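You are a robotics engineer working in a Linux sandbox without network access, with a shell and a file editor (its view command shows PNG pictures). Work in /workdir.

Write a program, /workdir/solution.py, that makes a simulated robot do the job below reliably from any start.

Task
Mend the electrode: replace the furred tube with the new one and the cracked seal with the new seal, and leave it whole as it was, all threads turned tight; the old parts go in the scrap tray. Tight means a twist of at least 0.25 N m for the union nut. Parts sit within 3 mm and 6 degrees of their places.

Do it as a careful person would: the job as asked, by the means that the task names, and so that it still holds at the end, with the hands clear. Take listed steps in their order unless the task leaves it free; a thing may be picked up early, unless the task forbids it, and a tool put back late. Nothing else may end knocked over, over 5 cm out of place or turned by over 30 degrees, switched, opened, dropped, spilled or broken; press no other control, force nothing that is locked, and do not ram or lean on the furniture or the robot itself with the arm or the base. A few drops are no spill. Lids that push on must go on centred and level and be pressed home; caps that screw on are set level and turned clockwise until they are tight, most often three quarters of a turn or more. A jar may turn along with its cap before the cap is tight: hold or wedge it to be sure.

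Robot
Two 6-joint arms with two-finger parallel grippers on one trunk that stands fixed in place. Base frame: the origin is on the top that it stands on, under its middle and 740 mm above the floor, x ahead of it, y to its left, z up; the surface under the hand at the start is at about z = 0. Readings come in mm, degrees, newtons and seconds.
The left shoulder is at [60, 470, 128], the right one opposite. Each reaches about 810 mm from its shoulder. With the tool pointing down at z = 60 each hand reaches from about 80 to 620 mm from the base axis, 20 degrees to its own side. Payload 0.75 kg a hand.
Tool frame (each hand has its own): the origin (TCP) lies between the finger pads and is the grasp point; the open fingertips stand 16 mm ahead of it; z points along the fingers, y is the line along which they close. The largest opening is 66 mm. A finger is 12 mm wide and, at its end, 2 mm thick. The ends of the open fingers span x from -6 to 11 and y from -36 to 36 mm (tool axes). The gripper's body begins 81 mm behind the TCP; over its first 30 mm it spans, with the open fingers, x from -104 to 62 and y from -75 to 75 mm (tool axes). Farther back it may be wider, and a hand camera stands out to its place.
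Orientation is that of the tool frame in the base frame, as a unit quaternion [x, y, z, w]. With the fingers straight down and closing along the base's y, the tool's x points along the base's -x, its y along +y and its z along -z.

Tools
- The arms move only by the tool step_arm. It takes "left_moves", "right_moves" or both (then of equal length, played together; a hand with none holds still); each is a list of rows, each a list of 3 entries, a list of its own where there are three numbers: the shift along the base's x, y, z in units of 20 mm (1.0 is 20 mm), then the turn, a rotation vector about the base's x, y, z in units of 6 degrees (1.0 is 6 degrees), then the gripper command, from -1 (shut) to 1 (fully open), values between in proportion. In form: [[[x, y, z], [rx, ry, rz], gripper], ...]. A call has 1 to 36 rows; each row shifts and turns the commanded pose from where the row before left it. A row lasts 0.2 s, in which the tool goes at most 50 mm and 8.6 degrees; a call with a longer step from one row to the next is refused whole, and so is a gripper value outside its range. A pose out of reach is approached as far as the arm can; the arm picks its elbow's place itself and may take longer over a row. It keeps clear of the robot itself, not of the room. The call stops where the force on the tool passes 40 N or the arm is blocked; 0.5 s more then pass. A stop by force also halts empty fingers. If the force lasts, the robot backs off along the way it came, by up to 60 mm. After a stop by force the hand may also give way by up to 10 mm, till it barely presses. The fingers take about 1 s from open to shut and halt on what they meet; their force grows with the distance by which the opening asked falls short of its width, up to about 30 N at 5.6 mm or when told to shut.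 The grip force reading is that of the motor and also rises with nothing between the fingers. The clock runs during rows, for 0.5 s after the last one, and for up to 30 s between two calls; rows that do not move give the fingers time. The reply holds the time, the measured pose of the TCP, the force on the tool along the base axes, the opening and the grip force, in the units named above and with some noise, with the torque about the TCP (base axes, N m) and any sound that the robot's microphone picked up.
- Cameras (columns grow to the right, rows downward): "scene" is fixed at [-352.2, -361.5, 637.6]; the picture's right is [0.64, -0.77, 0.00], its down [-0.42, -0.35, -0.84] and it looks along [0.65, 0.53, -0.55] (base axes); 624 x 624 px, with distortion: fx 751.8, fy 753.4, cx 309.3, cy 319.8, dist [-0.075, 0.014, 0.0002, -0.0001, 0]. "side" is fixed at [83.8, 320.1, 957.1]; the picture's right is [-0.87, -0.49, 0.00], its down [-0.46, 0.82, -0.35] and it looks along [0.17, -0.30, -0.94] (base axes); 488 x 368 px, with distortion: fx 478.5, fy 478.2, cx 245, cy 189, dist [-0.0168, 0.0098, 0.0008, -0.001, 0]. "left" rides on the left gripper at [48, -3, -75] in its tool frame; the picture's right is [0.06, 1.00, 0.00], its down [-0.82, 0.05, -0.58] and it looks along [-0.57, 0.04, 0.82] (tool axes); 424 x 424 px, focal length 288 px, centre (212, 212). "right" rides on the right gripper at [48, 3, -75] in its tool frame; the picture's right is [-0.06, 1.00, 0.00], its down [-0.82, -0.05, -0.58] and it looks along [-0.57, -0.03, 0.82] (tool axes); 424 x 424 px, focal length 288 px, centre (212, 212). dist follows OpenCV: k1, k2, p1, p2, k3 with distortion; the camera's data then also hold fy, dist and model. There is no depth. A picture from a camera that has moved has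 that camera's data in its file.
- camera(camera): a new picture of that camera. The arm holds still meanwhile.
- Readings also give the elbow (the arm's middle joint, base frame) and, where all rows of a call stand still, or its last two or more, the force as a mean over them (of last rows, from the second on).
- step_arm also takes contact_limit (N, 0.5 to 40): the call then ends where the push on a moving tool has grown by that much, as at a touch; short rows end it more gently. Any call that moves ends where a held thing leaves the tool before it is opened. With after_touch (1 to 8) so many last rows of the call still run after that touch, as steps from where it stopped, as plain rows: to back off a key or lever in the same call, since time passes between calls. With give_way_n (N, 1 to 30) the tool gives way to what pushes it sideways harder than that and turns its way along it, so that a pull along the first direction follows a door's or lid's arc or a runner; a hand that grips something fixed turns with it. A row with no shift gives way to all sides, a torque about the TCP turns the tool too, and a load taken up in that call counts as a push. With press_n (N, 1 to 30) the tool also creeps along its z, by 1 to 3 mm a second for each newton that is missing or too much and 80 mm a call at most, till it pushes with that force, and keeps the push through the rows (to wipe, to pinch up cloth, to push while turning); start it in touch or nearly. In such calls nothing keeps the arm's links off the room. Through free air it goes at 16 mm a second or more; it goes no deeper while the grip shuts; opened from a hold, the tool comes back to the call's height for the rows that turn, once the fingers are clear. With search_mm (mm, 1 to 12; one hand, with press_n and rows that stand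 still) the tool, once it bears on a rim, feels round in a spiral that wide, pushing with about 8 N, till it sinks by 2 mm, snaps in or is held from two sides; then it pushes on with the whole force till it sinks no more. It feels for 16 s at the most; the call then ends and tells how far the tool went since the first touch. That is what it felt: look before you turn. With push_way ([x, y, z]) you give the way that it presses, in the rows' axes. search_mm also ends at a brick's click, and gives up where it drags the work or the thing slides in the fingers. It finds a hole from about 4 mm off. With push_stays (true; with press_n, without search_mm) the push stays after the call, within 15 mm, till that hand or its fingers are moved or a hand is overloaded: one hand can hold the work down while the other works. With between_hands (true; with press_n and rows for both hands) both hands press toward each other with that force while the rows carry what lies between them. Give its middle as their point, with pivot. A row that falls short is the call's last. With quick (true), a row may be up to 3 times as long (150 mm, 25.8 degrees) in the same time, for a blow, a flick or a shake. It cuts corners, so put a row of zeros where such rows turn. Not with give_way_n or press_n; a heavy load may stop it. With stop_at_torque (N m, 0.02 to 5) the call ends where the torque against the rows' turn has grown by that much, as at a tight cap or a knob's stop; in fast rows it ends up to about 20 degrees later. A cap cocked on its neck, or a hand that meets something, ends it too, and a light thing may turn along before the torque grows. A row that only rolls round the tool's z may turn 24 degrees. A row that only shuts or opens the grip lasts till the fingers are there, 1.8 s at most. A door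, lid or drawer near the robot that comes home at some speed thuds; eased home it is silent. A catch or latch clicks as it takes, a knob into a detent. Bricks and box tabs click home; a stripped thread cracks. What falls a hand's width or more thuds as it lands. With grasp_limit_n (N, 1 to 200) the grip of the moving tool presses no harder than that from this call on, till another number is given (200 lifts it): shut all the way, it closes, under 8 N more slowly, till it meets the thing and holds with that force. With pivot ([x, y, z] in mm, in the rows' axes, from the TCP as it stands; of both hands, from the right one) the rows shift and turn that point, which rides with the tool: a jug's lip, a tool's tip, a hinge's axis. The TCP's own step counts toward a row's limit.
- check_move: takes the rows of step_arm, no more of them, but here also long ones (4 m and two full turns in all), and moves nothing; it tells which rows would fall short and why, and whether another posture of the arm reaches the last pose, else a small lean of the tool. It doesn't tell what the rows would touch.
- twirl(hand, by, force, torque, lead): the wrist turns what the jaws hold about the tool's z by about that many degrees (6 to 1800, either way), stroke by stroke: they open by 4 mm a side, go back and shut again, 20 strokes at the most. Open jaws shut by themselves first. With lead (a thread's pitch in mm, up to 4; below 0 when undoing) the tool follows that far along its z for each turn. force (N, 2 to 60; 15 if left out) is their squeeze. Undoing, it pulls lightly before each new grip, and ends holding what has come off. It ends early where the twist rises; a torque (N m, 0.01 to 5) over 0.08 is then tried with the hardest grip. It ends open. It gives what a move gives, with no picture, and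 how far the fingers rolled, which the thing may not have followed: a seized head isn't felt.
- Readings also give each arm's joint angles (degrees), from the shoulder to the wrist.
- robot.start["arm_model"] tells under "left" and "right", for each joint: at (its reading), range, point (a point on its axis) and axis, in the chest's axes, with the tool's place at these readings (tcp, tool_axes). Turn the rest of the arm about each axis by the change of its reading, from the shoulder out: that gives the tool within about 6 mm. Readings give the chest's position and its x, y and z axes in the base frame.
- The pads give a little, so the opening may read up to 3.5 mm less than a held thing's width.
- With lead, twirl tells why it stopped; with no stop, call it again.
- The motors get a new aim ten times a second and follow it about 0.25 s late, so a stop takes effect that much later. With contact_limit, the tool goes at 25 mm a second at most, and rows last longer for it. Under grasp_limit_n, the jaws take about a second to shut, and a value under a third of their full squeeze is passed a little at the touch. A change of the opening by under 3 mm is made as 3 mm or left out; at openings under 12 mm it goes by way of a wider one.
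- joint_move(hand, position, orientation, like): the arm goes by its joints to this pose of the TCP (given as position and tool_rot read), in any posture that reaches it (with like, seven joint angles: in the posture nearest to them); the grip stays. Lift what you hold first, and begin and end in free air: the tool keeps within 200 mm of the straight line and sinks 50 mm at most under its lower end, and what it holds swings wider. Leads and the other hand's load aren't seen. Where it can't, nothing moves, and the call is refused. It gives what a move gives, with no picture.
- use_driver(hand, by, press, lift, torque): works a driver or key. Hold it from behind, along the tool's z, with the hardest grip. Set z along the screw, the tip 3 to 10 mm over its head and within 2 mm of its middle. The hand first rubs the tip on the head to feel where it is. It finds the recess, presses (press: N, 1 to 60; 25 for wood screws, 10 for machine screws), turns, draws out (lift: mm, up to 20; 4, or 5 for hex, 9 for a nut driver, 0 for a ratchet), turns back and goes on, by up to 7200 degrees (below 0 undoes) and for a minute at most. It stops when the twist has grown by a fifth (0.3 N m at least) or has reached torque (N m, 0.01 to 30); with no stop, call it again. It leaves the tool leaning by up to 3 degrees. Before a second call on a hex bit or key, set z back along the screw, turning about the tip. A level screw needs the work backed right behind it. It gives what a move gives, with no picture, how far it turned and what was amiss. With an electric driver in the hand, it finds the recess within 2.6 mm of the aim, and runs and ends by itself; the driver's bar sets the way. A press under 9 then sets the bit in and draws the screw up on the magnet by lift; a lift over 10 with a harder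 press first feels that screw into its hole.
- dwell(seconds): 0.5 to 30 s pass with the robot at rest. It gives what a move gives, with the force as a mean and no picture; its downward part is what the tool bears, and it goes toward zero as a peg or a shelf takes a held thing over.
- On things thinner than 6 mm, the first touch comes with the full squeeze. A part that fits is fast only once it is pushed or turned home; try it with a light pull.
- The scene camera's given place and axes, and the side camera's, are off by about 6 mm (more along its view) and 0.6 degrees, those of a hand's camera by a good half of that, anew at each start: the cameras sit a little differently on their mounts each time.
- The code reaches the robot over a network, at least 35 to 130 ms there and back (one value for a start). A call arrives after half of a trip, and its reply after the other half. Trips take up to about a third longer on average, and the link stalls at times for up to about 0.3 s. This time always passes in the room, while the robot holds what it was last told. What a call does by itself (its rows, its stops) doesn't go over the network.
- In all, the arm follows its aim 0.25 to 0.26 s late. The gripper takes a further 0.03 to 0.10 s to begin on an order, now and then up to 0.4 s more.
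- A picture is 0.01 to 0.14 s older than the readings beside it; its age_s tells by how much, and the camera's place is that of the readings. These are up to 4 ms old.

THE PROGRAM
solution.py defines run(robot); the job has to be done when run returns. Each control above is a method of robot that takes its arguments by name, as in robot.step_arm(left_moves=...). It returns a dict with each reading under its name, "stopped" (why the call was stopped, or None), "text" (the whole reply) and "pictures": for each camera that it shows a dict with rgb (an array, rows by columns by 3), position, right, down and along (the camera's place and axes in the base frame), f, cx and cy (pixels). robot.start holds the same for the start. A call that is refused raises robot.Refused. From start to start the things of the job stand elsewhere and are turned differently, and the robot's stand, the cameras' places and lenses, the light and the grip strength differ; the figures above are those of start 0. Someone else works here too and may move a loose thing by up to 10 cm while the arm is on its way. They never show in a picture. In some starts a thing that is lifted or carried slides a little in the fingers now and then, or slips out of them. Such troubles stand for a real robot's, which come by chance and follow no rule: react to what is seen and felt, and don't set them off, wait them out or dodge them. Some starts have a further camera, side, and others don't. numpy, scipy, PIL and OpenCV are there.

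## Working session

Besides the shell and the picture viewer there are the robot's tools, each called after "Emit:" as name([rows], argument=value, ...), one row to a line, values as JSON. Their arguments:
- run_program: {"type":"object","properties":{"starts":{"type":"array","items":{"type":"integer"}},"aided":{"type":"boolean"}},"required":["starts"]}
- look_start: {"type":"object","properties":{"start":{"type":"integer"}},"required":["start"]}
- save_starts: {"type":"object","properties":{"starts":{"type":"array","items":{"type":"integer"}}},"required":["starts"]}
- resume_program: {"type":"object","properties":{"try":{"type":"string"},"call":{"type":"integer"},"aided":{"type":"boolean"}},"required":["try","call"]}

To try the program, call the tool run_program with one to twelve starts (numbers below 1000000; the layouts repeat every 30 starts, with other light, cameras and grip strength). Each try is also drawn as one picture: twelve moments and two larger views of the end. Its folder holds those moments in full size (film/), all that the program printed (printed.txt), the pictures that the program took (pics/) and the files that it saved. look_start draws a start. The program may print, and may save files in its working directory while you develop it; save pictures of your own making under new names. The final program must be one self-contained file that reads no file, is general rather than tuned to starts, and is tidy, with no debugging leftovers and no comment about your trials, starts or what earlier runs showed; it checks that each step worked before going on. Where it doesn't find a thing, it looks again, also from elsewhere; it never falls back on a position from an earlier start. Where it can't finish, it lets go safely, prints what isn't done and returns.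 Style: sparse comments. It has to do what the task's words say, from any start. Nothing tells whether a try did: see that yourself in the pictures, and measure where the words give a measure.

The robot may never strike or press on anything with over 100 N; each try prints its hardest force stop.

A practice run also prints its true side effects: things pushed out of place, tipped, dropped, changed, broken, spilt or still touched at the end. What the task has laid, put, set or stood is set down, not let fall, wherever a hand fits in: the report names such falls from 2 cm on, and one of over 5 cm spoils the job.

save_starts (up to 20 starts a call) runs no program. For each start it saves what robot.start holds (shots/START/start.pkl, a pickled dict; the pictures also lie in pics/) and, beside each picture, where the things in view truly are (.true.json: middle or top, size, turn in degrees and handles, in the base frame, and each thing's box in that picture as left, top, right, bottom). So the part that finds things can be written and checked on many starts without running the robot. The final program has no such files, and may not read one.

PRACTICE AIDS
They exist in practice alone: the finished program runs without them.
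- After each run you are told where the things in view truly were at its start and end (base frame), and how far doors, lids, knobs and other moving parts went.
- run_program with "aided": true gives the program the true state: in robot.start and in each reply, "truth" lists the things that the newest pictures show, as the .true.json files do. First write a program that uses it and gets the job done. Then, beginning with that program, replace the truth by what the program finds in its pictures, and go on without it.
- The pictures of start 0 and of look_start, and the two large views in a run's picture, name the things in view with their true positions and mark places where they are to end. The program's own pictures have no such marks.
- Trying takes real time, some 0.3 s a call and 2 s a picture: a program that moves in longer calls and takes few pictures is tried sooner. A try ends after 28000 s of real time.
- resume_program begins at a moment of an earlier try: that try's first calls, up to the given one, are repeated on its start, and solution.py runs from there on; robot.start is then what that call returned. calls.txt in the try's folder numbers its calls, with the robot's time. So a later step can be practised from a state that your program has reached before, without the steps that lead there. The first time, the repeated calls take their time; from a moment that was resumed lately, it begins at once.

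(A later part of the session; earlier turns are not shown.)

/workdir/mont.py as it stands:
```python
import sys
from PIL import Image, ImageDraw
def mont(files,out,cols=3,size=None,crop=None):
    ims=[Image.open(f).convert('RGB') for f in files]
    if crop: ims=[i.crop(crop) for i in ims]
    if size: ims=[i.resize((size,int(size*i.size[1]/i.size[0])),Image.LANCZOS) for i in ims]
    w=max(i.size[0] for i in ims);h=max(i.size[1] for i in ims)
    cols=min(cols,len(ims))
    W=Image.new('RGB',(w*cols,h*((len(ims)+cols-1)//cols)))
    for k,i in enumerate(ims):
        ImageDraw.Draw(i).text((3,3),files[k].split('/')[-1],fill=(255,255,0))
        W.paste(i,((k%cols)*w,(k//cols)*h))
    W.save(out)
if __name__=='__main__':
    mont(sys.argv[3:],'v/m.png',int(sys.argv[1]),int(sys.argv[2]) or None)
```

Emit:
run_program(starts=[414,415,416,417,418,419,420,421,422,423,424,425])

```text
start 414: the program ran to its end; ended at 457 s after 341 calls; force stops 0; side effects: none; picture: runs/048_start414/film.png
truly, at the start (base frame, mm): new tube middle [140.0, -162.0, 49.0], turned -90.0 degrees; new seal middle [140.0, -212.0, 17.0], turned -90.0 degrees; electrode shank middle [160.0, 0.0, 113.0], turned -90.0 degrees; spatter guard middle [160.0, 0.0, 122.0], turned -90.0 degrees; union nut middle [160.0, 0.0, 91.0], turned -90.0 degrees; electrode tip middle [160.0, 0.0, 162.0], turned -90.0 degrees; scrap tray top [152.0, -301.0, 4.0], turned 180.0 degrees; scrap tray middle [152.0, -301.0, 13.0], turned 180.0 degrees; electrode holder middle [160.0, 0.0, 43.0], turned -90.0 degrees
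truly, at the end (base frame, mm): new tube middle [160.0, 0.0, 83.0], turned -89.0 degrees; new seal middle [160.0, 0.0, 85.0], turned -92.0 degrees; electrode shank middle [160.0, 0.0, 113.0], turned -91.0 degrees; spatter guard middle [160.0, 0.0, 121.0], turned -149.0 degrees; union nut middle [160.0, 0.0, 90.0], turned -148.0 degrees; electrode tip middle [160.0, 0.0, 162.0], turned -91.0 degrees; furred tube middle [145.0, -281.0, 9.0], turned -102.0 degrees; cracked seal middle [173.0, -316.0, 7.0], turned -71.0 degrees; scrap tray top [155.0, -301.0, 4.0], turned 180.0 degrees; scrap tray middle [155.0, -301.0, 13.0], turned 180.0 degrees; leaflet middle [494.0, 56.0, 133.0], turned -88.0 degrees; electrode holder middle [160.0, 0.0, 43.0], turned -91.0 degrees
The electrode is mended.

start 415: the program ran to its end; ended at 469 s after 342 calls; force stops 0; side effects: none; picture: runs/048_start415/film.png
truly, at the start (base frame, mm): new tube middle [140.0, -112.0, 49.0], turned -90.0 degrees; new seal middle [140.0, -162.0, 17.0], turned -90.0 degrees; electrode shank middle [160.0, 50.0, 113.0], turned -90.0 degrees; spatter guard middle [160.0, 50.0, 122.0], turned -90.0 degrees; union nut middle [160.0, 50.0, 91.0], turned -90.0 degrees; electrode tip middle [160.0, 50.0, 162.0], turned -90.0 degrees; scrap tray top [270.0, -150.0, 4.0], turned -90.0 degrees; leaflet middle [427.0, 207.0, 133.0], turned -78.0 degrees; electrode holder middle [160.0, 50.0, 43.0], turned -90.0 degrees; scrap tray middle [270.0, -150.0, 13.0], turned -90.0 degrees
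truly, at the end (base frame, mm): new tube middle [160.0, 50.0, 83.0], turned -88.0 degrees; new seal middle [160.0, 50.0, 85.0], turned -90.0 degrees; electrode shank middle [160.0, 50.0, 113.0], turned -89.0 degrees; spatter guard middle [161.0, 50.0, 121.0], turned -147.0 degrees; union nut middle [160.0, 50.0, 90.0], turned -143.0 degrees; electrode tip middle [160.0, 50.0, 162.0], turned -89.0 degrees; furred tube middle [259.0, -152.0, 9.0], turned -21.0 degrees; cracked seal middle [286.0, -184.0, 7.0], turned -73.0 degrees; scrap tray top [274.0, -144.0, 4.0], turned -90.0 degrees; leaflet middle [427.0, 207.0, 133.0], turned -78.0 degrees; scrap tray middle [274.0, -144.0, 13.0], turned -90.0 degrees; electrode holder middle [160.0, 50.0, 43.0], turned -90.0 degrees
The electrode is mended.

start 416: the program ran to its end; ended at 428 s after 317 calls; force stops 0; side effects: none; picture: runs/048_start416/film.png
truly, at the start (base frame, mm): new tube middle [190.0, -62.0, 49.0], turned -90.0 degrees; new seal middle [190.0, -112.0, 17.0], turned -90.0 degrees; electrode shank middle [210.0, 100.0, 113.0], turned -90.0 degrees; spatter guard middle [210.0, 100.0, 122.0], turned -90.0 degrees; union nut middle [210.0, 100.0, 91.0], turned -90.0 degrees; electrode tip middle [210.0, 100.0, 162.0], turned -90.0 degrees; scrap tray top [320.0, -100.0, 4.0], turned -90.0 degrees; scrap tray middle [320.0, -100.0, 13.0], turned -90.0 degrees; electrode holder middle [210.0, 100.0, 43.0], turned -90.0 degrees; leaflet middle [560.0, 16.0, 133.0], turned -84.0 degrees
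truly, at the end (base frame, mm): new seal middle [211.0, 99.0, 85.0], turned -65.0 degrees; electrode shank middle [210.0, 100.0, 113.0], turned -90.0 degrees; spatter guard middle [210.0, 100.0, 121.0], turned -178.0 degrees; union nut middle [210.0, 100.0, 90.0], turned -178.0 degrees; electrode tip middle [210.0, 100.0, 162.0], turned -90.0 degrees; furred tube middle [300.0, -97.0, 9.0], turned -20.0 degrees; cracked seal middle [338.0, -107.0, 7.0], turned -99.0 degrees; scrap tray top [327.0, -97.0, 4.0], turned -90.0 degrees; electrode holder middle [210.0, 100.0, 43.0], turned -90.0 degrees; scrap tray middle [327.0, -97.0, 13.0], turned -90.0 degrees
The electrode is mended.

start 417: the program ran to its end; ended at 457 s after 341 calls; force stops 0; side effects: none; picture: runs/048_start417/film.png
truly, at the start (base frame, mm): new tube middle [190.0, -62.0, 49.0], turned -90.0 degrees; new seal middle [190.0, -112.0, 17.0], turned -90.0 degrees; electrode shank middle [210.0, 100.0, 113.0], turned -90.0 degrees; spatter guard middle [210.0, 100.0, 122.0], turned -90.0 degrees; union nut middle [210.0, 100.0, 91.0], turned -90.0 degrees; electrode tip middle [210.0, 100.0, 162.0], turned -90.0 degrees; scrap tray top [320.0, -100.0, 4.0], turned -90.0 degrees; electrode holder middle [210.0, 100.0, 43.0], turned -90.0 degrees; leaflet middle [512.0, 257.0, 133.0], turned -78.0 degrees; scrap tray middle [320.0, -100.0, 13.0], turned -90.0 degrees
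truly, at the end (base frame, mm): new seal middle [210.0, 100.0, 85.0], turned -40.0 degrees; electrode shank middle [210.0, 100.0, 113.0], turned -90.0 degrees; spatter guard middle [210.0, 100.0, 121.0], turned -136.0 degrees; union nut middle [210.0, 100.0, 90.0], turned -136.0 degrees; electrode tip middle [210.0, 100.0, 162.0], turned -90.0 degrees; furred tube middle [343.0, -99.0, 9.0], turned -158.0 degrees; cracked seal middle [313.0, -120.0, 7.0], turned -161.0 degrees; scrap tray top [322.0, -105.0, 4.0], turned -90.0 degrees; leaflet middle [512.0, 257.0, 133.0], turned -78.0 degrees; electrode holder middle [210.0, 100.0, 43.0], turned -91.0 degrees; scrap tray middle [322.0, -105.0, 13.0], turned -90.0 degrees
The electrode is mended.

start 418: the program ran to its end; ended at 434 s after 346 calls; force stops 0; side effects: none; picture: runs/048_start418/film.png
truly, at the start (base frame, mm): new tube middle [240.0, -112.0, 49.0], turned -90.0 degrees; new seal middle [240.0, -162.0, 17.0], turned -90.0 degrees; electrode shank middle [260.0, 50.0, 113.0], turned -90.0 degrees; spatter guard middle [260.0, 50.0, 122.0], turned -90.0 degrees; union nut middle [260.0, 50.0, 91.0], turned -90.0 degrees; electrode tip middle [260.0, 50.0, 162.0], turned -90.0 degrees; scrap tray top [370.0, -150.0, 4.0], turned -90.0 degrees; electrode holder middle [260.0, 50.0, 43.0], turned -90.0 degrees; scrap tray middle [370.0, -150.0, 13.0], turned -90.0 degrees; leaflet middle [517.0, 192.0, 133.0], turned -83.0 degrees
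truly, at the end (base frame, mm): new tube middle [260.0, 50.0, 83.0], turned -85.0 degrees; new seal middle [260.0, 50.0, 85.0], turned -79.0 degrees; electrode shank middle [260.0, 51.0, 113.0], turned -91.0 degrees; spatter guard middle [260.0, 50.0, 121.0], turned -132.0 degrees; union nut middle [260.0, 50.0, 90.0], turned -132.0 degrees; electrode tip middle [260.0, 51.0, 162.0], turned -91.0 degrees; furred tube middle [359.0, -166.0, 9.0], turned 137.0 degrees; cracked seal middle [353.0, -115.0, 7.0], turned -68.0 degrees; scrap tray top [373.0, -144.0, 4.0], turned -90.0 degrees; leaflet middle [517.0, 192.0, 133.0], turned -83.0 degrees; scrap tray middle [373.0, -144.0, 13.0], turned -90.0 degrees; electrode holder middle [260.0, 50.0, 43.0], turned -91.0 degrees
The electrode is mended.

start 419: the program ran to its end; ended at 412 s after 323 calls; force stops 0; side effects: none; picture: runs/048_start419/film.png
truly, at the start (base frame, mm): new tube middle [190.0, -112.0, 49.0], turned -90.0 degrees; new seal middle [187.0, -161.0, 17.0], turned -87.0 degrees; electrode shank middle [210.0, 50.0, 113.0], turned -90.0 degrees; spatter guard middle [210.0, 50.0, 122.0], turned -90.0 degrees; union nut middle [210.0, 50.0, 91.0], turned -90.0 degrees; electrode tip middle [210.0, 50.0, 162.0], turned -90.0 degrees; scrap tray top [320.0, -150.0, 4.0], turned -90.0 degrees; electrode holder middle [210.0, 50.0, 43.0], turned -90.0 degrees; leaflet middle [481.0, 159.0, 133.0], turned -93.0 degrees; scrap tray middle [320.0, -150.0, 13.0], turned -90.0 degrees
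truly, at the end (base frame, mm): new tube middle [210.0, 50.0, 83.0], turned -88.0 degrees; new seal middle [210.0, 50.0, 85.0], turned -69.0 degrees; electrode shank middle [210.0, 50.0, 113.0], turned -88.0 degrees; spatter guard middle [210.0, 50.0, 121.0], turned -133.0 degrees; union nut middle [210.0, 50.0, 90.0], turned -131.0 degrees; electrode tip middle [210.0, 50.0, 162.0], turned -88.0 degrees; furred tube middle [309.0, -157.0, 9.0], turned -23.0 degrees; cracked seal middle [341.0, -178.0, 7.0], turned -75.0 degrees; scrap tray top [322.0, -148.0, 4.0], turned -90.0 degrees; leaflet middle [481.0, 159.0, 133.0], turned -93.0 degrees; scrap tray middle [322.0, -148.0, 13.0], turned -90.0 degrees; electrode holder middle [210.0, 50.0, 43.0], turned -90.0 degrees
The electrode is mended.

start 420: the program ran to its end; ended at 436 s after 332 calls; force stops 0; side effects: none; picture: runs/048_start420/film.png
truly, at the start (base frame, mm): new tube middle [190.0, -62.0, 49.0], turned -90.0 degrees; new seal middle [190.0, -112.0, 17.0], turned -90.0 degrees; electrode shank middle [210.0, 100.0, 113.0], turned -90.0 degrees; spatter guard middle [210.0, 100.0, 122.0], turned -90.0 degrees; union nut middle [210.0, 100.0, 91.0], turned -90.0 degrees; electrode tip middle [210.0, 100.0, 162.0], turned -90.0 degrees; scrap tray top [320.0, -100.0, 4.0], turned -90.0 degrees; electrode holder middle [210.0, 100.0, 43.0], turned -90.0 degrees; scrap tray middle [320.0, -100.0, 13.0], turned -90.0 degrees; leaflet middle [540.0, 79.0, 133.0], turned -103.0 degrees
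truly, at the end (base frame, mm): new tube middle [210.0, 100.0, 83.0], turned -81.0 degrees; new seal middle [210.0, 100.0, 85.0], turned -64.0 degrees; electrode shank middle [210.0, 100.0, 113.0], turned -88.0 degrees; spatter guard middle [210.0, 100.0, 121.0], turned -138.0 degrees; union nut middle [210.0, 100.0, 90.0], turned -136.0 degrees; electrode tip middle [210.0, 100.0, 162.0], turned -88.0 degrees; furred tube middle [295.0, -98.0, 9.0], turned 162.0 degrees; cracked seal middle [325.0, -107.0, 7.0], turned -117.0 degrees; scrap tray top [316.0, -97.0, 4.0], turned -91.0 degrees; electrode holder middle [210.0, 100.0, 43.0], turned -89.0 degrees; scrap tray middle [316.0, -97.0, 13.0], turned -91.0 degrees; leaflet middle [540.0, 79.0, 133.0], turned -103.0 degrees
The electrode is mended.

start 421: the program ran to its end; ended at 436 s after 339 calls; force stops 0; side effects: none; picture: runs/048_start421/film.png
truly, at the start (base frame, mm): new tube middle [140.0, -12.0, 49.0], turned -90.0 degrees; new seal middle [147.0, -51.0, 14.0], turned -93.0 degrees; electrode shank middle [160.0, 150.0, 113.0], turned -90.0 degrees; spatter guard middle [160.0, 150.0, 122.0], turned -90.0 degrees; union nut middle [160.0, 150.0, 91.0], turned -90.0 degrees; electrode tip middle [160.0, 150.0, 162.0], turned -90.0 degrees; scrap tray top [270.0, -50.0, 4.0], turned -90.0 degrees; leaflet middle [483.0, 190.0, 133.0], turned -89.0 degrees; electrode holder middle [160.0, 150.0, 43.0], turned -90.0 degrees
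truly, at the end (base frame, mm): new tube middle [160.0, 150.0, 83.0], turned -86.0 degrees; new seal middle [160.0, 150.0, 85.0], turned -74.0 degrees; electrode shank middle [160.0, 150.0, 113.0], turned -91.0 degrees; spatter guard middle [160.0, 150.0, 121.0], turned -134.0 degrees; union nut middle [160.0, 150.0, 90.0], turned -134.0 degrees; electrode tip middle [160.0, 150.0, 162.0], turned -91.0 degrees; furred tube middle [276.0, -58.0, 9.0], turned 18.0 degrees; cracked seal middle [243.0, -92.0, 7.0], turned -103.0 degrees; scrap tray top [266.0, -56.0, 4.0], turned -92.0 degrees; leaflet middle [483.0, 190.0, 133.0], turned -89.0 degrees; electrode holder middle [160.0, 150.0, 43.0], turned -91.0 degrees; scrap tray middle [266.0, -56.0, 13.0], turned -92.0 degrees
The electrode is mended.

start 422: the program ran to its end; ended at 405 s after 319 calls; force stops 0; side effects: none; picture: runs/048_start422/film.png
truly, at the start (base frame, mm): new tube middle [290.0, -12.0, 49.0], turned -90.0 degrees; new seal middle [290.0, -60.0, 17.0], turned -90.0 degrees; electrode shank middle [310.0, 150.0, 113.0], turned -90.0 degrees; spatter guard middle [310.0, 150.0, 122.0], turned -90.0 degrees; union nut middle [310.0, 150.0, 91.0], turned -90.0 degrees; electrode tip middle [310.0, 150.0, 162.0], turned -90.0 degrees; scrap tray top [420.0, -50.0, 4.0], turned -90.0 degrees; electrode holder middle [310.0, 150.0, 43.0], turned -90.0 degrees; leaflet middle [562.0, 279.0, 133.0], turned -96.0 degrees
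truly, at the end (base frame, mm): new tube middle [310.0, 150.0, 83.0], turned -79.0 degrees; new seal middle [310.0, 151.0, 85.0], turned -82.0 degrees; electrode shank middle [310.0, 150.0, 113.0], turned -90.0 degrees; spatter guard middle [310.0, 150.0, 121.0], turned -138.0 degrees; union nut middle [310.0, 150.0, 90.0], turned -138.0 degrees; electrode tip middle [310.0, 150.0, 162.0], turned -90.0 degrees; furred tube middle [438.0, -50.0, 9.0], turned -160.0 degrees; cracked seal middle [402.0, -52.0, 7.0], turned -124.0 degrees; scrap tray top [422.0, -54.0, 4.0], turned -90.0 degrees; electrode holder middle [310.0, 150.0, 43.0], turned -91.0 degrees; leaflet middle [562.0, 279.0, 133.0], turned -96.0 degrees
The electrode is mended.

start 423: the program ran to its end; ended at 433 s after 328 calls; force stops 0; side effects: none; picture: runs/048_start423/film.png
truly, at the start (base frame, mm): new tube middle [140.0, -112.0, 49.0], turned -90.0 degrees; new seal middle [140.0, -162.0, 17.0], turned -90.0 degrees; electrode shank middle [160.0, 50.0, 113.0], turned -90.0 degrees; spatter guard middle [160.0, 50.0, 122.0], turned -90.0 degrees; union nut middle [160.0, 50.0, 91.0], turned -90.0 degrees; electrode tip middle [160.0, 50.0, 162.0], turned -90.0 degrees; scrap tray top [270.0, -150.0, 4.0], turned -90.0 degrees; electrode holder middle [160.0, 50.0, 43.0], turned -90.0 degrees; scrap tray middle [270.0, -150.0, 13.0], turned -90.0 degrees; leaflet middle [491.0, 120.0, 133.0], turned -101.0 degrees
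truly, at the end (base frame, mm): new tube middle [160.0, 50.0, 83.0], turned -89.0 degrees; new seal middle [160.0, 50.0, 85.0], turned -101.0 degrees; electrode shank middle [161.0, 50.0, 113.0], turned -89.0 degrees; spatter guard middle [160.0, 50.0, 121.0], turned -131.0 degrees; union nut middle [160.0, 50.0, 90.0], turned -129.0 degrees; electrode tip middle [161.0, 50.0, 162.0], turned -89.0 degrees; furred tube middle [250.0, -143.0, 9.0], turned -22.0 degrees; cracked seal middle [283.0, -150.0, 7.0], turned -83.0 degrees; scrap tray top [274.0, -140.0, 4.0], turned -90.0 degrees; scrap tray middle [274.0, -140.0, 13.0], turned -90.0 degrees; leaflet middle [491.0, 120.0, 133.0], turned -101.0 degrees; electrode holder middle [160.0, 50.0, 43.0], turned -90.0 degrees
The electrode is mended.

start 424: the program ran to its end; ended at 417 s after 315 calls; force stops 0; side effects: none; picture: runs/048_start424/film.png
truly, at the start (base frame, mm): new tube middle [190.0, -112.0, 49.0], turned -90.0 degrees; new seal middle [190.0, -162.0, 17.0], turned -90.0 degrees; electrode shank middle [210.0, 50.0, 113.0], turned -90.0 degrees; spatter guard middle [210.0, 50.0, 122.0], turned -90.0 degrees; union nut middle [210.0, 50.0, 91.0], turned -90.0 degrees; electrode tip middle [210.0, 50.0, 162.0], turned -90.0 degrees; scrap tray top [320.0, -150.0, 4.0], turned -90.0 degrees; electrode holder middle [210.0, 50.0, 43.0], turned -90.0 degrees; scrap tray middle [320.0, -150.0, 13.0], turned -90.0 degrees; leaflet middle [524.0, 75.0, 133.0], turned -98.0 degrees
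truly, at the end (base frame, mm): new tube middle [210.0, 50.0, 83.0], turned -91.0 degrees; new seal middle [210.0, 50.0, 85.0], turned -91.0 degrees; electrode shank middle [210.0, 50.0, 113.0], turned -89.0 degrees; spatter guard middle [210.0, 50.0, 121.0], turned -131.0 degrees; union nut middle [210.0, 50.0, 90.0], turned -129.0 degrees; electrode tip middle [210.0, 50.0, 162.0], turned -89.0 degrees; furred tube middle [305.0, -148.0, 9.0], turned -20.0 degrees; cracked seal middle [334.0, -168.0, 7.0], turned -72.0 degrees; scrap tray top [324.0, -143.0, 4.0], turned -90.0 degrees; scrap tray middle [324.0, -143.0, 13.0], turned -90.0 degrees; electrode holder middle [210.0, 50.0, 43.0], turned -90.0 degrees; leaflet middle [524.0, 75.0, 133.0], turned -98.0 degrees
The electrode is mended.

start 425: the program ran to its end; ended at 425 s after 340 calls; force stops 0; side effects: none; picture: runs/048_start425/film.png
truly, at the start (base frame, mm): new tube middle [240.0, -12.0, 49.0], turned -90.0 degrees; new seal middle [240.0, -62.0, 17.0], turned -90.0 degrees; electrode shank middle [260.0, 150.0, 113.0], turned -90.0 degrees; spatter guard middle [260.0, 150.0, 122.0], turned -90.0 degrees; union nut middle [260.0, 150.0, 91.0], turned -90.0 degrees; electrode tip middle [260.0, 150.0, 162.0], turned -90.0 degrees; scrap tray top [351.0, 21.0, 4.0], turned -87.0 degrees; electrode holder middle [260.0, 150.0, 43.0], turned -90.0 degrees; leaflet middle [560.0, 118.0, 133.0], turned -92.0 degrees
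truly, at the end (base frame, mm): new tube middle [260.0, 150.0, 83.0], turned -76.0 degrees; new seal middle [260.0, 150.0, 85.0], turned -63.0 degrees; electrode shank middle [260.0, 150.0, 113.0], turned -91.0 degrees; spatter guard middle [260.0, 151.0, 121.0], turned -139.0 degrees; union nut middle [260.0, 150.0, 90.0], turned -137.0 degrees; electrode tip middle [260.0, 150.0, 162.0], turned -91.0 degrees; furred tube middle [374.0, 21.0, 9.0], turned 172.0 degrees; cracked seal middle [338.0, 9.0, 7.0], turned -122.0 degrees; scrap tray top [353.0, 19.0, 4.0], turned -87.0 degrees; electrode holder middle [260.0, 150.0, 43.0], turned -91.0 degrees; leaflet middle [560.0, 118.0, 133.0], turned -92.0 degrees; scrap tray middle [353.0, 19.0, 13.0], turned -87.0 degrees
The electrode is mended.
```

```bash
cd /workdir; ls runs/048_start416 runs/048_start416/film; ls runs/048_start416/pics | grep png | tail -24 | tr '\n' ' '; echo; ls runs/048_start417/pics | grep png | tail -24 | tr '\n' ' '; tail -12 runs/048_start416/calls.txt | cut -c1-220
```

```text
runs/048_start416:
calls.txt
film
film.png
pics
printed.txt
solution.py

runs/048_start416/film:
00_0s.png
01_25s.png
02_46s.png
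03_68s.png
04_92s.png
05_117s.png
06_149s.png
07_190s.png
08_235s.png
09_291s.png
10_363s.png
11_428s.png
197_left.png 198_left.png 211_left.png 214_left.png 216_left.png 226_left.png 228_left.png 229_left.png 232_left.png 234_left.png 243_left.png 248_left.png 250_left.png 258_left.png 261_left.png 263_left.png 274_left.png 277_left.png 285_left.png 288_left.png 301_left.png 304_left.png 306_left.png 355_left.png 
203_left.png 208_left.png 226_left.png 229_right.png 232_right.png 234_right.png 243_right.png 245_right.png 249_right.png 252_right.png 259_right.png 269_right.png 274_left.png 276_left.png 285_left.png 287_left.png 289_left.png 294_left.png 302_left.png 310_left.png 323_left.png 326_left.png 328_left.png 381_left.png 306 414.1 s step_arm
307 417.1 s step_arm
308 417.9 s step_arm
309 418.8 s step_arm
310 419.6 s step_arm
311 421.0 s step_arm
312 422.0 s step_arm
313 423.5 s step_arm
314 423.6 s camera
315 426.0 s step_arm
316 426.8 s joint_move
317 428.3 s joint_move
```

View /workdir/runs/048_start416/film.png

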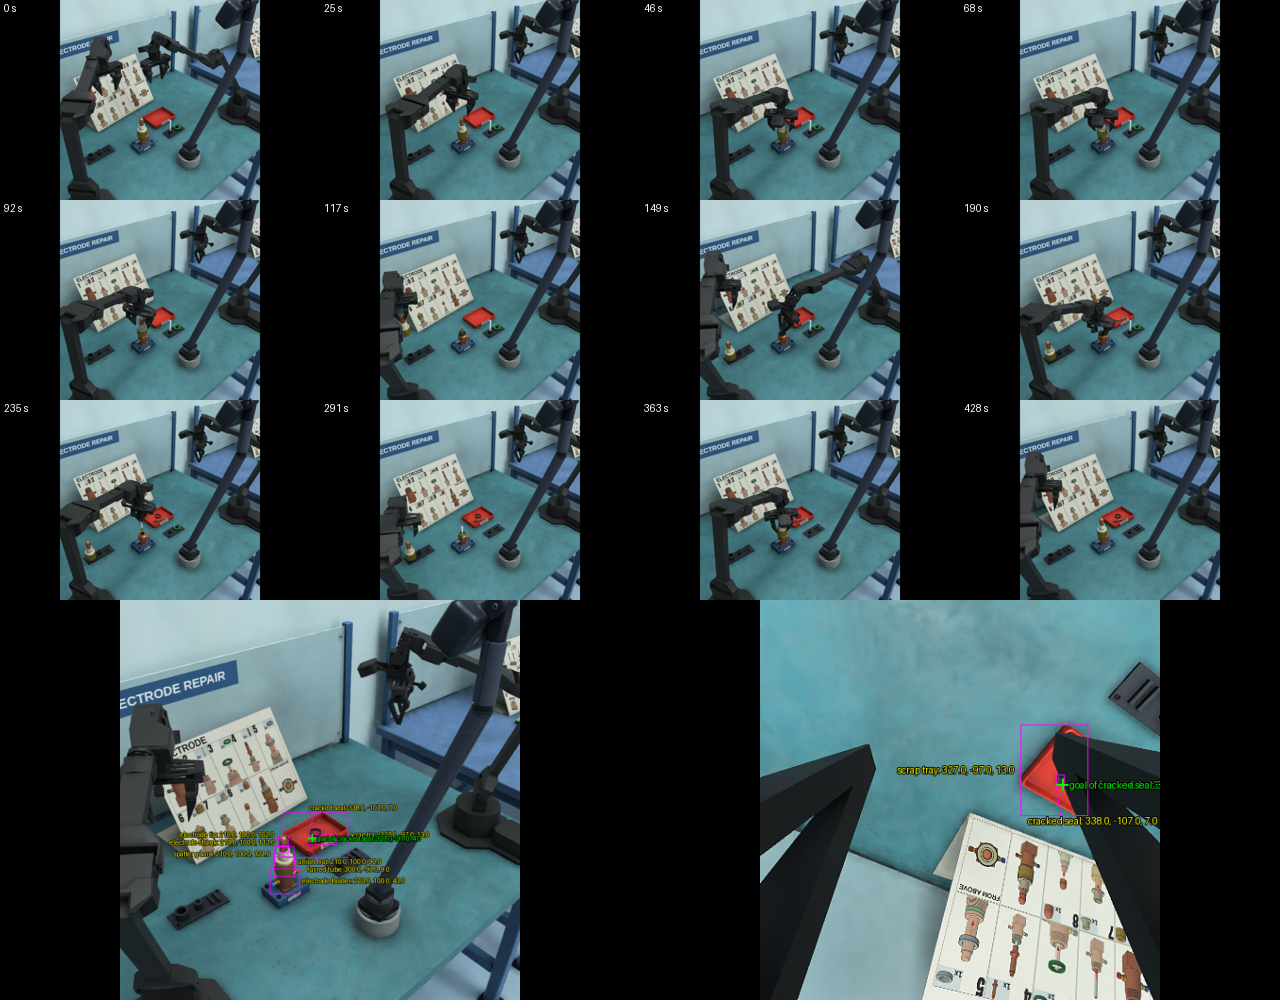

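```bash
cd /workdir; A=runs/048_start416/pics; B=runs/048_start417/pics; python mont.py 4 380 $A/216_left.png $A/258_left.png $A/301_left.png $A/355_left.png $B/226_left.png $B/269_right.png $B/323_left.png $B/381_left.png
```

```text
(no output)
```

View /workdir/v/m.png

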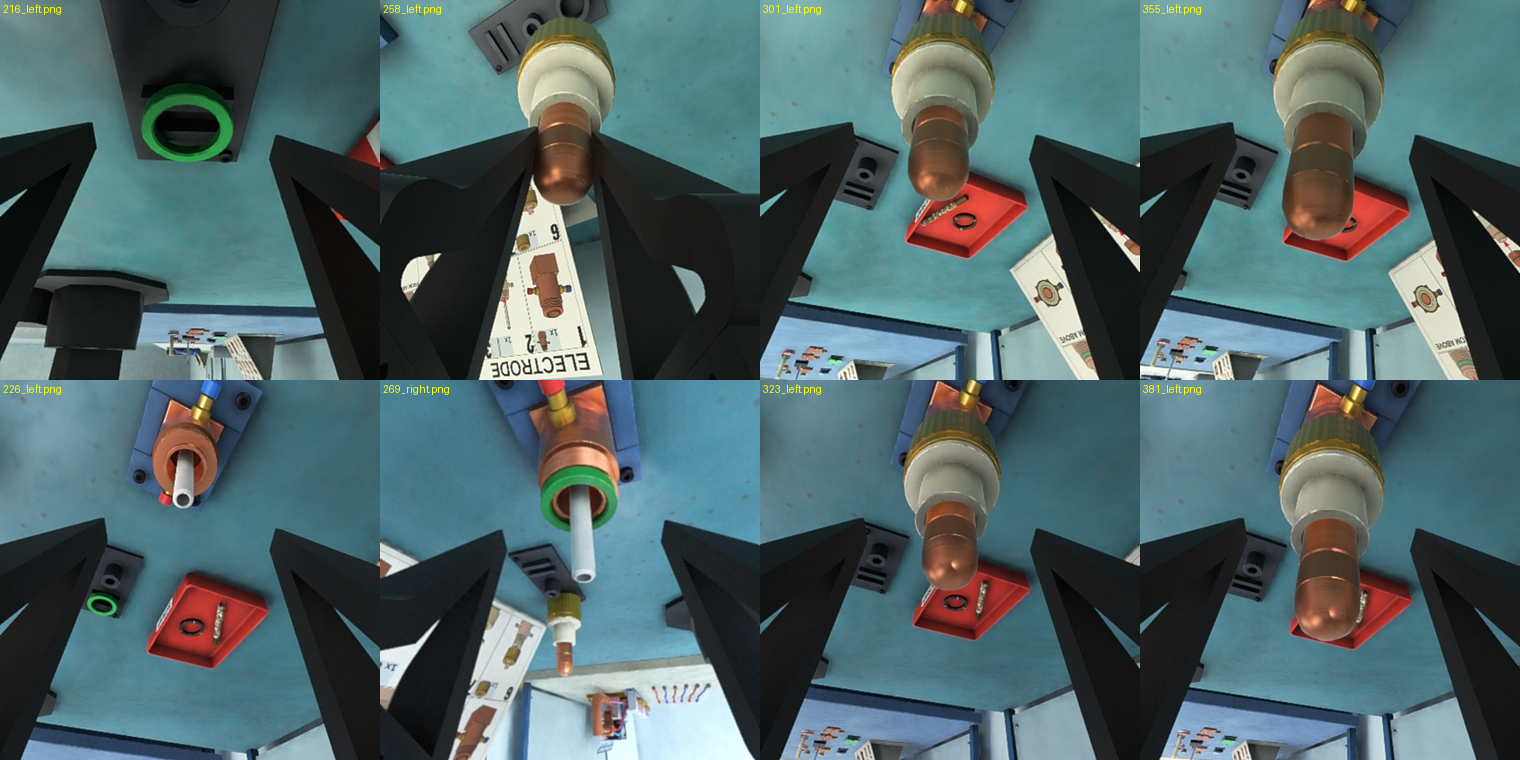

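```bash
cd /workdir; A=runs/048_start416/pics; python mont.py 3 380 $A/211_left.png $A/243_left.png $A/274_left.png; cmp solution.py /tmp/final_048.py && echo unchanged
```

```text
unchanged
```

View /workdir/v/m.png

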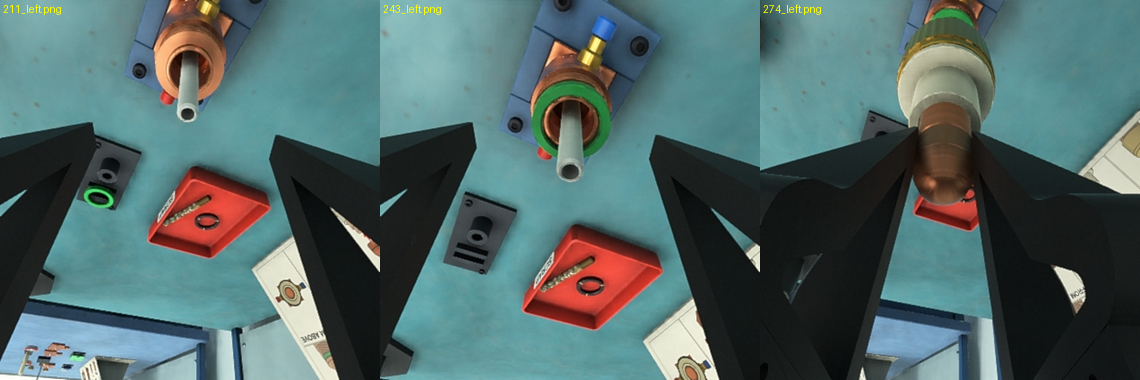

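Emit:
run_program(starts=[426,427,428,429,430,431,432,433,434])

```text
start 426: the program ran to its end; ended at 427 s after 345 calls; force stops 0; side effects: none; picture: runs/049_start426/film.png
truly, at the start (base frame, mm): new tube middle [90.0, -62.0, 49.0], turned -90.0 degrees; new seal middle [90.0, -112.0, 17.0], turned -90.0 degrees; electrode shank middle [110.0, 100.0, 113.0], turned -90.0 degrees; spatter guard middle [110.0, 100.0, 122.0], turned -90.0 degrees; union nut middle [110.0, 100.0, 91.0], turned -90.0 degrees; electrode tip middle [110.0, 100.0, 162.0], turned -90.0 degrees; scrap tray top [220.0, -100.0, 4.0], turned -90.0 degrees; leaflet middle [462.0, 26.0, 133.0], turned -87.0 degrees; scrap tray middle [220.0, -100.0, 13.0], turned -90.0 degrees; electrode holder middle [110.0, 100.0, 43.0], turned -90.0 degrees
truly, at the end (base frame, mm): new tube middle [110.0, 100.0, 83.0], turned -89.0 degrees; new seal middle [110.0, 100.0, 85.0], turned -87.0 degrees; electrode shank middle [110.0, 100.0, 113.0], turned -92.0 degrees; spatter guard middle [110.0, 100.0, 121.0], turned -138.0 degrees; union nut middle [110.0, 100.0, 90.0], turned -131.0 degrees; electrode tip middle [110.0, 100.0, 162.0], turned -92.0 degrees; furred tube middle [227.0, -101.0, 9.0], turned 16.0 degrees; cracked seal middle [192.0, -118.0, 7.0], turned -101.0 degrees; scrap tray top [215.0, -104.0, 4.0], turned -90.0 degrees; electrode holder middle [110.0, 100.0, 43.0], turned -90.0 degrees; scrap tray middle [215.0, -104.0, 13.0], turned -90.0 degrees; leaflet middle [462.0, 26.0, 133.0], turned -87.0 degrees
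The electrode is mended.

start 427: the program ran to its end; ended at 434 s after 347 calls; force stops 0; side effects: none; picture: runs/049_start427/film.png
truly, at the start (base frame, mm): new tube middle [240.0, -112.0, 49.0], turned -90.0 degrees; new seal middle [240.0, -162.0, 17.0], turned -90.0 degrees; electrode shank middle [260.0, 50.0, 113.0], turned -90.0 degrees; spatter guard middle [260.0, 50.0, 122.0], turned -90.0 degrees; union nut middle [260.0, 50.0, 91.0], turned -90.0 degrees; electrode tip middle [260.0, 50.0, 162.0], turned -90.0 degrees; scrap tray top [370.0, -150.0, 4.0], turned -90.0 degrees; electrode holder middle [260.0, 50.0, 43.0], turned -90.0 degrees; scrap tray middle [370.0, -150.0, 13.0], turned -90.0 degrees; leaflet middle [600.0, 12.0, 133.0], turned -82.0 degrees
truly, at the end (base frame, mm): new tube middle [260.0, 50.0, 83.0], turned -87.0 degrees; new seal middle [260.0, 50.0, 85.0], turned -79.0 degrees; electrode shank middle [260.0, 50.0, 113.0], turned -92.0 degrees; spatter guard middle [260.0, 50.0, 121.0], turned -136.0 degrees; union nut middle [260.0, 50.0, 90.0], turned -135.0 degrees; electrode tip middle [260.0, 50.0, 162.0], turned -92.0 degrees; furred tube middle [354.0, -149.0, 8.0], turned -22.0 degrees; cracked seal middle [378.0, -172.0, 7.0], turned -71.0 degrees; scrap tray top [372.0, -147.0, 4.0], turned -90.0 degrees; scrap tray middle [372.0, -147.0, 13.0], turned -90.0 degrees; electrode holder middle [260.0, 50.0, 43.0], turned -91.0 degrees
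The electrode is mended.

start 428: the program ran to its end; ended at 438 s after 328 calls; force stops 0; side effects: none; picture: runs/049_start428/film.png
truly, at the start (base frame, mm): new tube middle [240.0, -62.0, 49.0], turned -90.0 degrees; new seal middle [240.0, -112.0, 17.0], turned -90.0 degrees; electrode shank middle [260.0, 100.0, 113.0], turned -90.0 degrees; spatter guard middle [260.0, 100.0, 122.0], turned -90.0 degrees; union nut middle [260.0, 100.0, 91.0], turned -90.0 degrees; electrode tip middle [260.0, 100.0, 162.0], turned -90.0 degrees; scrap tray top [337.0, -70.0, 4.0], turned -83.0 degrees; electrode holder middle [260.0, 100.0, 43.0], turned -90.0 degrees; scrap tray middle [337.0, -70.0, 13.0], turned -83.0 degrees; leaflet middle [525.0, 256.0, 133.0], turned -77.0 degrees
truly, at the end (base frame, mm): new tube middle [260.0, 100.0, 83.0], turned -80.0 degrees; new seal middle [260.0, 101.0, 85.0], turned -65.0 degrees; electrode shank middle [260.0, 100.0, 113.0], turned -93.0 degrees; spatter guard middle [260.0, 100.0, 121.0], turned -132.0 degrees; union nut middle [260.0, 100.0, 90.0], turned -132.0 degrees; electrode tip middle [260.0, 100.0, 162.0], turned -93.0 degrees; furred tube middle [347.0, -66.0, 9.0], turned 169.0 degrees; cracked seal middle [316.0, -38.0, 7.0], turned -121.0 degrees; scrap tray top [335.0, -74.0, 4.0], turned -82.0 degrees; leaflet middle [525.0, 256.0, 133.0], turned -77.0 degrees; electrode holder middle [260.0, 100.0, 43.0], turned -90.0 degrees; scrap tray middle [335.0, -74.0, 13.0], turned -82.0 degrees
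The electrode is mended.

start 429: the program ran to its end; ended at 441 s after 340 calls; force stops 0; side effects: none; picture: runs/049_start429/film.png
truly, at the start (base frame, mm): new tube middle [240.0, -62.0, 49.0], turned -90.0 degrees; new seal middle [240.0, -112.0, 17.0], turned -90.0 degrees; electrode shank middle [260.0, 100.0, 113.0], turned -90.0 degrees; spatter guard middle [260.0, 100.0, 122.0], turned -90.0 degrees; union nut middle [260.0, 100.0, 91.0], turned -90.0 degrees; electrode tip middle [260.0, 100.0, 162.0], turned -90.0 degrees; scrap tray top [340.0, -75.0, 4.0], turned -103.0 degrees; scrap tray middle [340.0, -75.0, 13.0], turned -103.0 degrees; electrode holder middle [260.0, 100.0, 43.0], turned -90.0 degrees; leaflet middle [597.0, 163.0, 133.0], turned -98.0 degrees
truly, at the end (base frame, mm): new tube middle [260.0, 100.0, 83.0], turned -80.0 degrees; new seal middle [260.0, 100.0, 85.0], turned -125.0 degrees; electrode shank middle [260.0, 100.0, 113.0], turned -93.0 degrees; spatter guard middle [260.0, 100.0, 121.0], turned -136.0 degrees; union nut middle [260.0, 100.0, 90.0], turned -137.0 degrees; electrode tip middle [260.0, 100.0, 162.0], turned -93.0 degrees; furred tube middle [354.0, -78.0, 9.0], turned -10.0 degrees; cracked seal middle [322.0, -51.0, 7.0], turned -121.0 degrees; scrap tray top [337.0, -79.0, 4.0], turned -102.0 degrees; electrode holder middle [260.0, 100.0, 43.0], turned -91.0 degrees; scrap tray middle [337.0, -79.0, 13.0], turned -102.0 degrees; leaflet middle [597.0, 163.0, 133.0], turned -98.0 degrees
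The electrode is mended.

start 430: the program ran to its end; ended at 432 s after 346 calls; force stops 0; side effects: none; picture: runs/049_start430/film.png
truly, at the start (base frame, mm): new tube middle [140.0, -12.0, 49.0], turned -90.0 degrees; new seal middle [140.0, -62.0, 17.0], turned -90.0 degrees; electrode shank middle [160.0, 150.0, 113.0], turned -90.0 degrees; spatter guard middle [160.0, 150.0, 122.0], turned -90.0 degrees; union nut middle [160.0, 150.0, 91.0], turned -90.0 degrees; electrode tip middle [160.0, 150.0, 162.0], turned -90.0 degrees; scrap tray top [270.0, -50.0, 4.0], turned -90.0 degrees; leaflet middle [375.0, 268.0, 133.0], turned -94.0 degrees; electrode holder middle [160.0, 150.0, 43.0], turned -90.0 degrees
truly, at the end (base frame, mm): new tube middle [160.0, 150.0, 83.0], turned -87.0 degrees; new seal middle [160.0, 150.0, 85.0], turned -85.0 degrees; electrode shank middle [160.0, 150.0, 113.0], turned -88.0 degrees; spatter guard middle [160.0, 150.0, 121.0], turned -136.0 degrees; union nut middle [160.0, 150.0, 90.0], turned -136.0 degrees; electrode tip middle [160.0, 150.0, 162.0], turned -88.0 degrees; furred tube middle [284.0, -53.0, 9.0], turned 16.0 degrees; cracked seal middle [247.0, -68.0, 7.0], turned -118.0 degrees; scrap tray top [269.0, -54.0, 4.0], turned -91.0 degrees; leaflet middle [375.0, 268.0, 133.0], turned -94.0 degrees; electrode holder middle [160.0, 150.0, 43.0], turned -90.0 degrees; scrap tray middle [269.0, -54.0, 13.0], turned -91.0 degrees
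The electrode is mended.

start 431: the program ran to its end; ended at 442 s after 341 calls; force stops 0; side effects: none; picture: runs/049_start431/film.png
truly, at the start (base frame, mm): new tube middle [140.0, -162.0, 49.0], turned -90.0 degrees; new seal middle [140.0, -212.0, 17.0], turned -90.0 degrees; electrode shank middle [160.0, 0.0, 113.0], turned -90.0 degrees; spatter guard middle [160.0, 0.0, 122.0], turned -90.0 degrees; union nut middle [160.0, 0.0, 91.0], turned -90.0 degrees; electrode tip middle [160.0, 0.0, 162.0], turned -90.0 degrees; scrap tray top [270.0, -200.0, 4.0], turned -90.0 degrees; scrap tray middle [270.0, -200.0, 13.0], turned -90.0 degrees; leaflet middle [418.0, 144.0, 133.0], turned -102.0 degrees
truly, at the end (base frame, mm): new tube middle [160.0, 0.0, 83.0], turned -89.0 degrees; new seal middle [160.0, 0.0, 85.0], turned -91.0 degrees; electrode shank middle [160.0, 0.0, 113.0], turned -90.0 degrees; spatter guard middle [161.0, 0.0, 121.0], turned -145.0 degrees; union nut middle [160.0, 0.0, 90.0], turned -144.0 degrees; electrode tip middle [160.0, 0.0, 162.0], turned -90.0 degrees; furred tube middle [257.0, -198.0, 9.0], turned -22.0 degrees; cracked seal middle [283.0, -220.0, 7.0], turned -76.0 degrees; scrap tray top [272.0, -197.0, 4.0], turned -90.0 degrees; leaflet middle [418.0, 144.0, 133.0], turned -102.0 degrees; scrap tray middle [272.0, -197.0, 13.0], turned -90.0 degrees; electrode holder middle [160.0, 0.0, 43.0], turned -91.0 degrees
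The electrode is mended.

start 432: the program ran to its end; ended at 422 s after 313 calls; force stops 0; side effects: none; picture: runs/049_start432/film.png
truly, at the start (base frame, mm): new tube middle [190.0, -112.0, 49.0], turned -90.0 degrees; new seal middle [190.0, -162.0, 17.0], turned -90.0 degrees; electrode shank middle [210.0, 50.0, 113.0], turned -90.0 degrees; spatter guard middle [210.0, 50.0, 122.0], turned -90.0 degrees; union nut middle [210.0, 50.0, 91.0], turned -90.0 degrees; electrode tip middle [210.0, 50.0, 162.0], turned -90.0 degrees; scrap tray top [320.0, -150.0, 4.0], turned -90.0 degrees; scrap tray middle [320.0, -150.0, 13.0], turned -90.0 degrees; electrode holder middle [210.0, 50.0, 43.0], turned -90.0 degrees; leaflet middle [554.0, 122.0, 133.0], turned -100.0 degrees
truly, at the end (base frame, mm): new tube middle [210.0, 50.0, 83.0], turned -87.0 degrees; new seal middle [211.0, 50.0, 85.0], turned -80.0 degrees; electrode shank middle [211.0, 51.0, 113.0], turned -90.0 degrees; spatter guard middle [210.0, 51.0, 121.0], turned -135.0 degrees; union nut middle [210.0, 51.0, 90.0], turned -135.0 degrees; electrode tip middle [211.0, 51.0, 162.0], turned -90.0 degrees; furred tube middle [309.0, -158.0, 9.0], turned -24.0 degrees; cracked seal middle [332.0, -185.0, 7.0], turned -75.0 degrees; scrap tray top [325.0, -144.0, 4.0], turned -90.0 degrees; scrap tray middle [325.0, -144.0, 13.0], turned -90.0 degrees; electrode holder middle [210.0, 51.0, 43.0], turned -90.0 degrees; leaflet middle [554.0, 122.0, 133.0], turned -100.0 degrees
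The electrode is mended.

start 433: the program ran to its end; ended at 429 s after 325 calls; force stops 0; side effects: none; picture: runs/049_start433/film.png
truly, at the start (base frame, mm): new tube middle [190.0, -112.0, 49.0], turned -90.0 degrees; new seal middle [190.0, -162.0, 17.0], turned -90.0 degrees; electrode shank middle [210.0, 50.0, 113.0], turned -90.0 degrees; spatter guard middle [210.0, 50.0, 122.0], turned -90.0 degrees; union nut middle [210.0, 50.0, 91.0], turned -90.0 degrees; electrode tip middle [210.0, 50.0, 162.0], turned -90.0 degrees; scrap tray top [320.0, -150.0, 4.0], turned -90.0 degrees; electrode holder middle [210.0, 50.0, 43.0], turned -90.0 degrees; leaflet middle [441.0, 176.0, 133.0], turned -84.0 degrees; scrap tray middle [320.0, -150.0, 13.0], turned -90.0 degrees
truly, at the end (base frame, mm): new tube middle [210.0, 49.0, 83.0], turned -90.0 degrees; new seal middle [211.0, 50.0, 85.0], turned -85.0 degrees; electrode shank middle [211.0, 50.0, 113.0], turned -90.0 degrees; spatter guard middle [210.0, 50.0, 121.0], turned -176.0 degrees; union nut middle [210.0, 50.0, 90.0], turned -176.0 degrees; electrode tip middle [211.0, 50.0, 162.0], turned -90.0 degrees; furred tube middle [304.0, -136.0, 9.0], turned -18.0 degrees; cracked seal middle [335.0, -149.0, 7.0], turned -68.0 degrees; scrap tray top [324.0, -143.0, 4.0], turned -90.0 degrees; leaflet middle [441.0, 176.0, 133.0], turned -84.0 degrees; scrap tray middle [324.0, -143.0, 13.0], turned -90.0 degrees; electrode holder middle [210.0, 50.0, 43.0], turned -90.0 degrees
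The electrode is mended.

start 434: the program ran to its end; ended at 453 s after 350 calls; force stops 0; side effects: none; picture: runs/049_start434/film.png
truly, at the start (base frame, mm): new tube middle [240.0, -162.0, 49.0], turned -90.0 degrees; new seal middle [242.0, -209.0, 17.0], turned -93.0 degrees; electrode shank middle [260.0, 0.0, 113.0], turned -90.0 degrees; spatter guard middle [260.0, 0.0, 122.0], turned -90.0 degrees; union nut middle [260.0, 0.0, 91.0], turned -90.0 degrees; electrode tip middle [260.0, 0.0, 162.0], turned -90.0 degrees; scrap tray top [370.0, -200.0, 4.0], turned -90.0 degrees; scrap tray middle [370.0, -200.0, 13.0], turned -90.0 degrees; electrode holder middle [260.0, 0.0, 43.0], turned -90.0 degrees; leaflet middle [593.0, -52.0, 133.0], turned -105.0 degrees
truly, at the end (base frame, mm): new tube middle [260.0, 0.0, 83.0], turned -83.0 degrees; new seal middle [259.0, 0.0, 85.0], turned -66.0 degrees; electrode shank middle [260.0, 0.0, 113.0], turned -90.0 degrees; spatter guard middle [260.0, 0.0, 121.0], turned -135.0 degrees; union nut middle [260.0, 0.0, 90.0], turned -135.0 degrees; electrode tip middle [260.0, 0.0, 162.0], turned -90.0 degrees; furred tube middle [355.0, -195.0, 9.0], turned -19.0 degrees; cracked seal middle [384.0, -216.0, 7.0], turned -72.0 degrees; scrap tray top [373.0, -196.0, 4.0], turned -90.0 degrees; scrap tray middle [373.0, -196.0, 13.0], turned -90.0 degrees; electrode holder middle [260.0, 0.0, 43.0], turned -89.0 degrees
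The electrode is mended.
```

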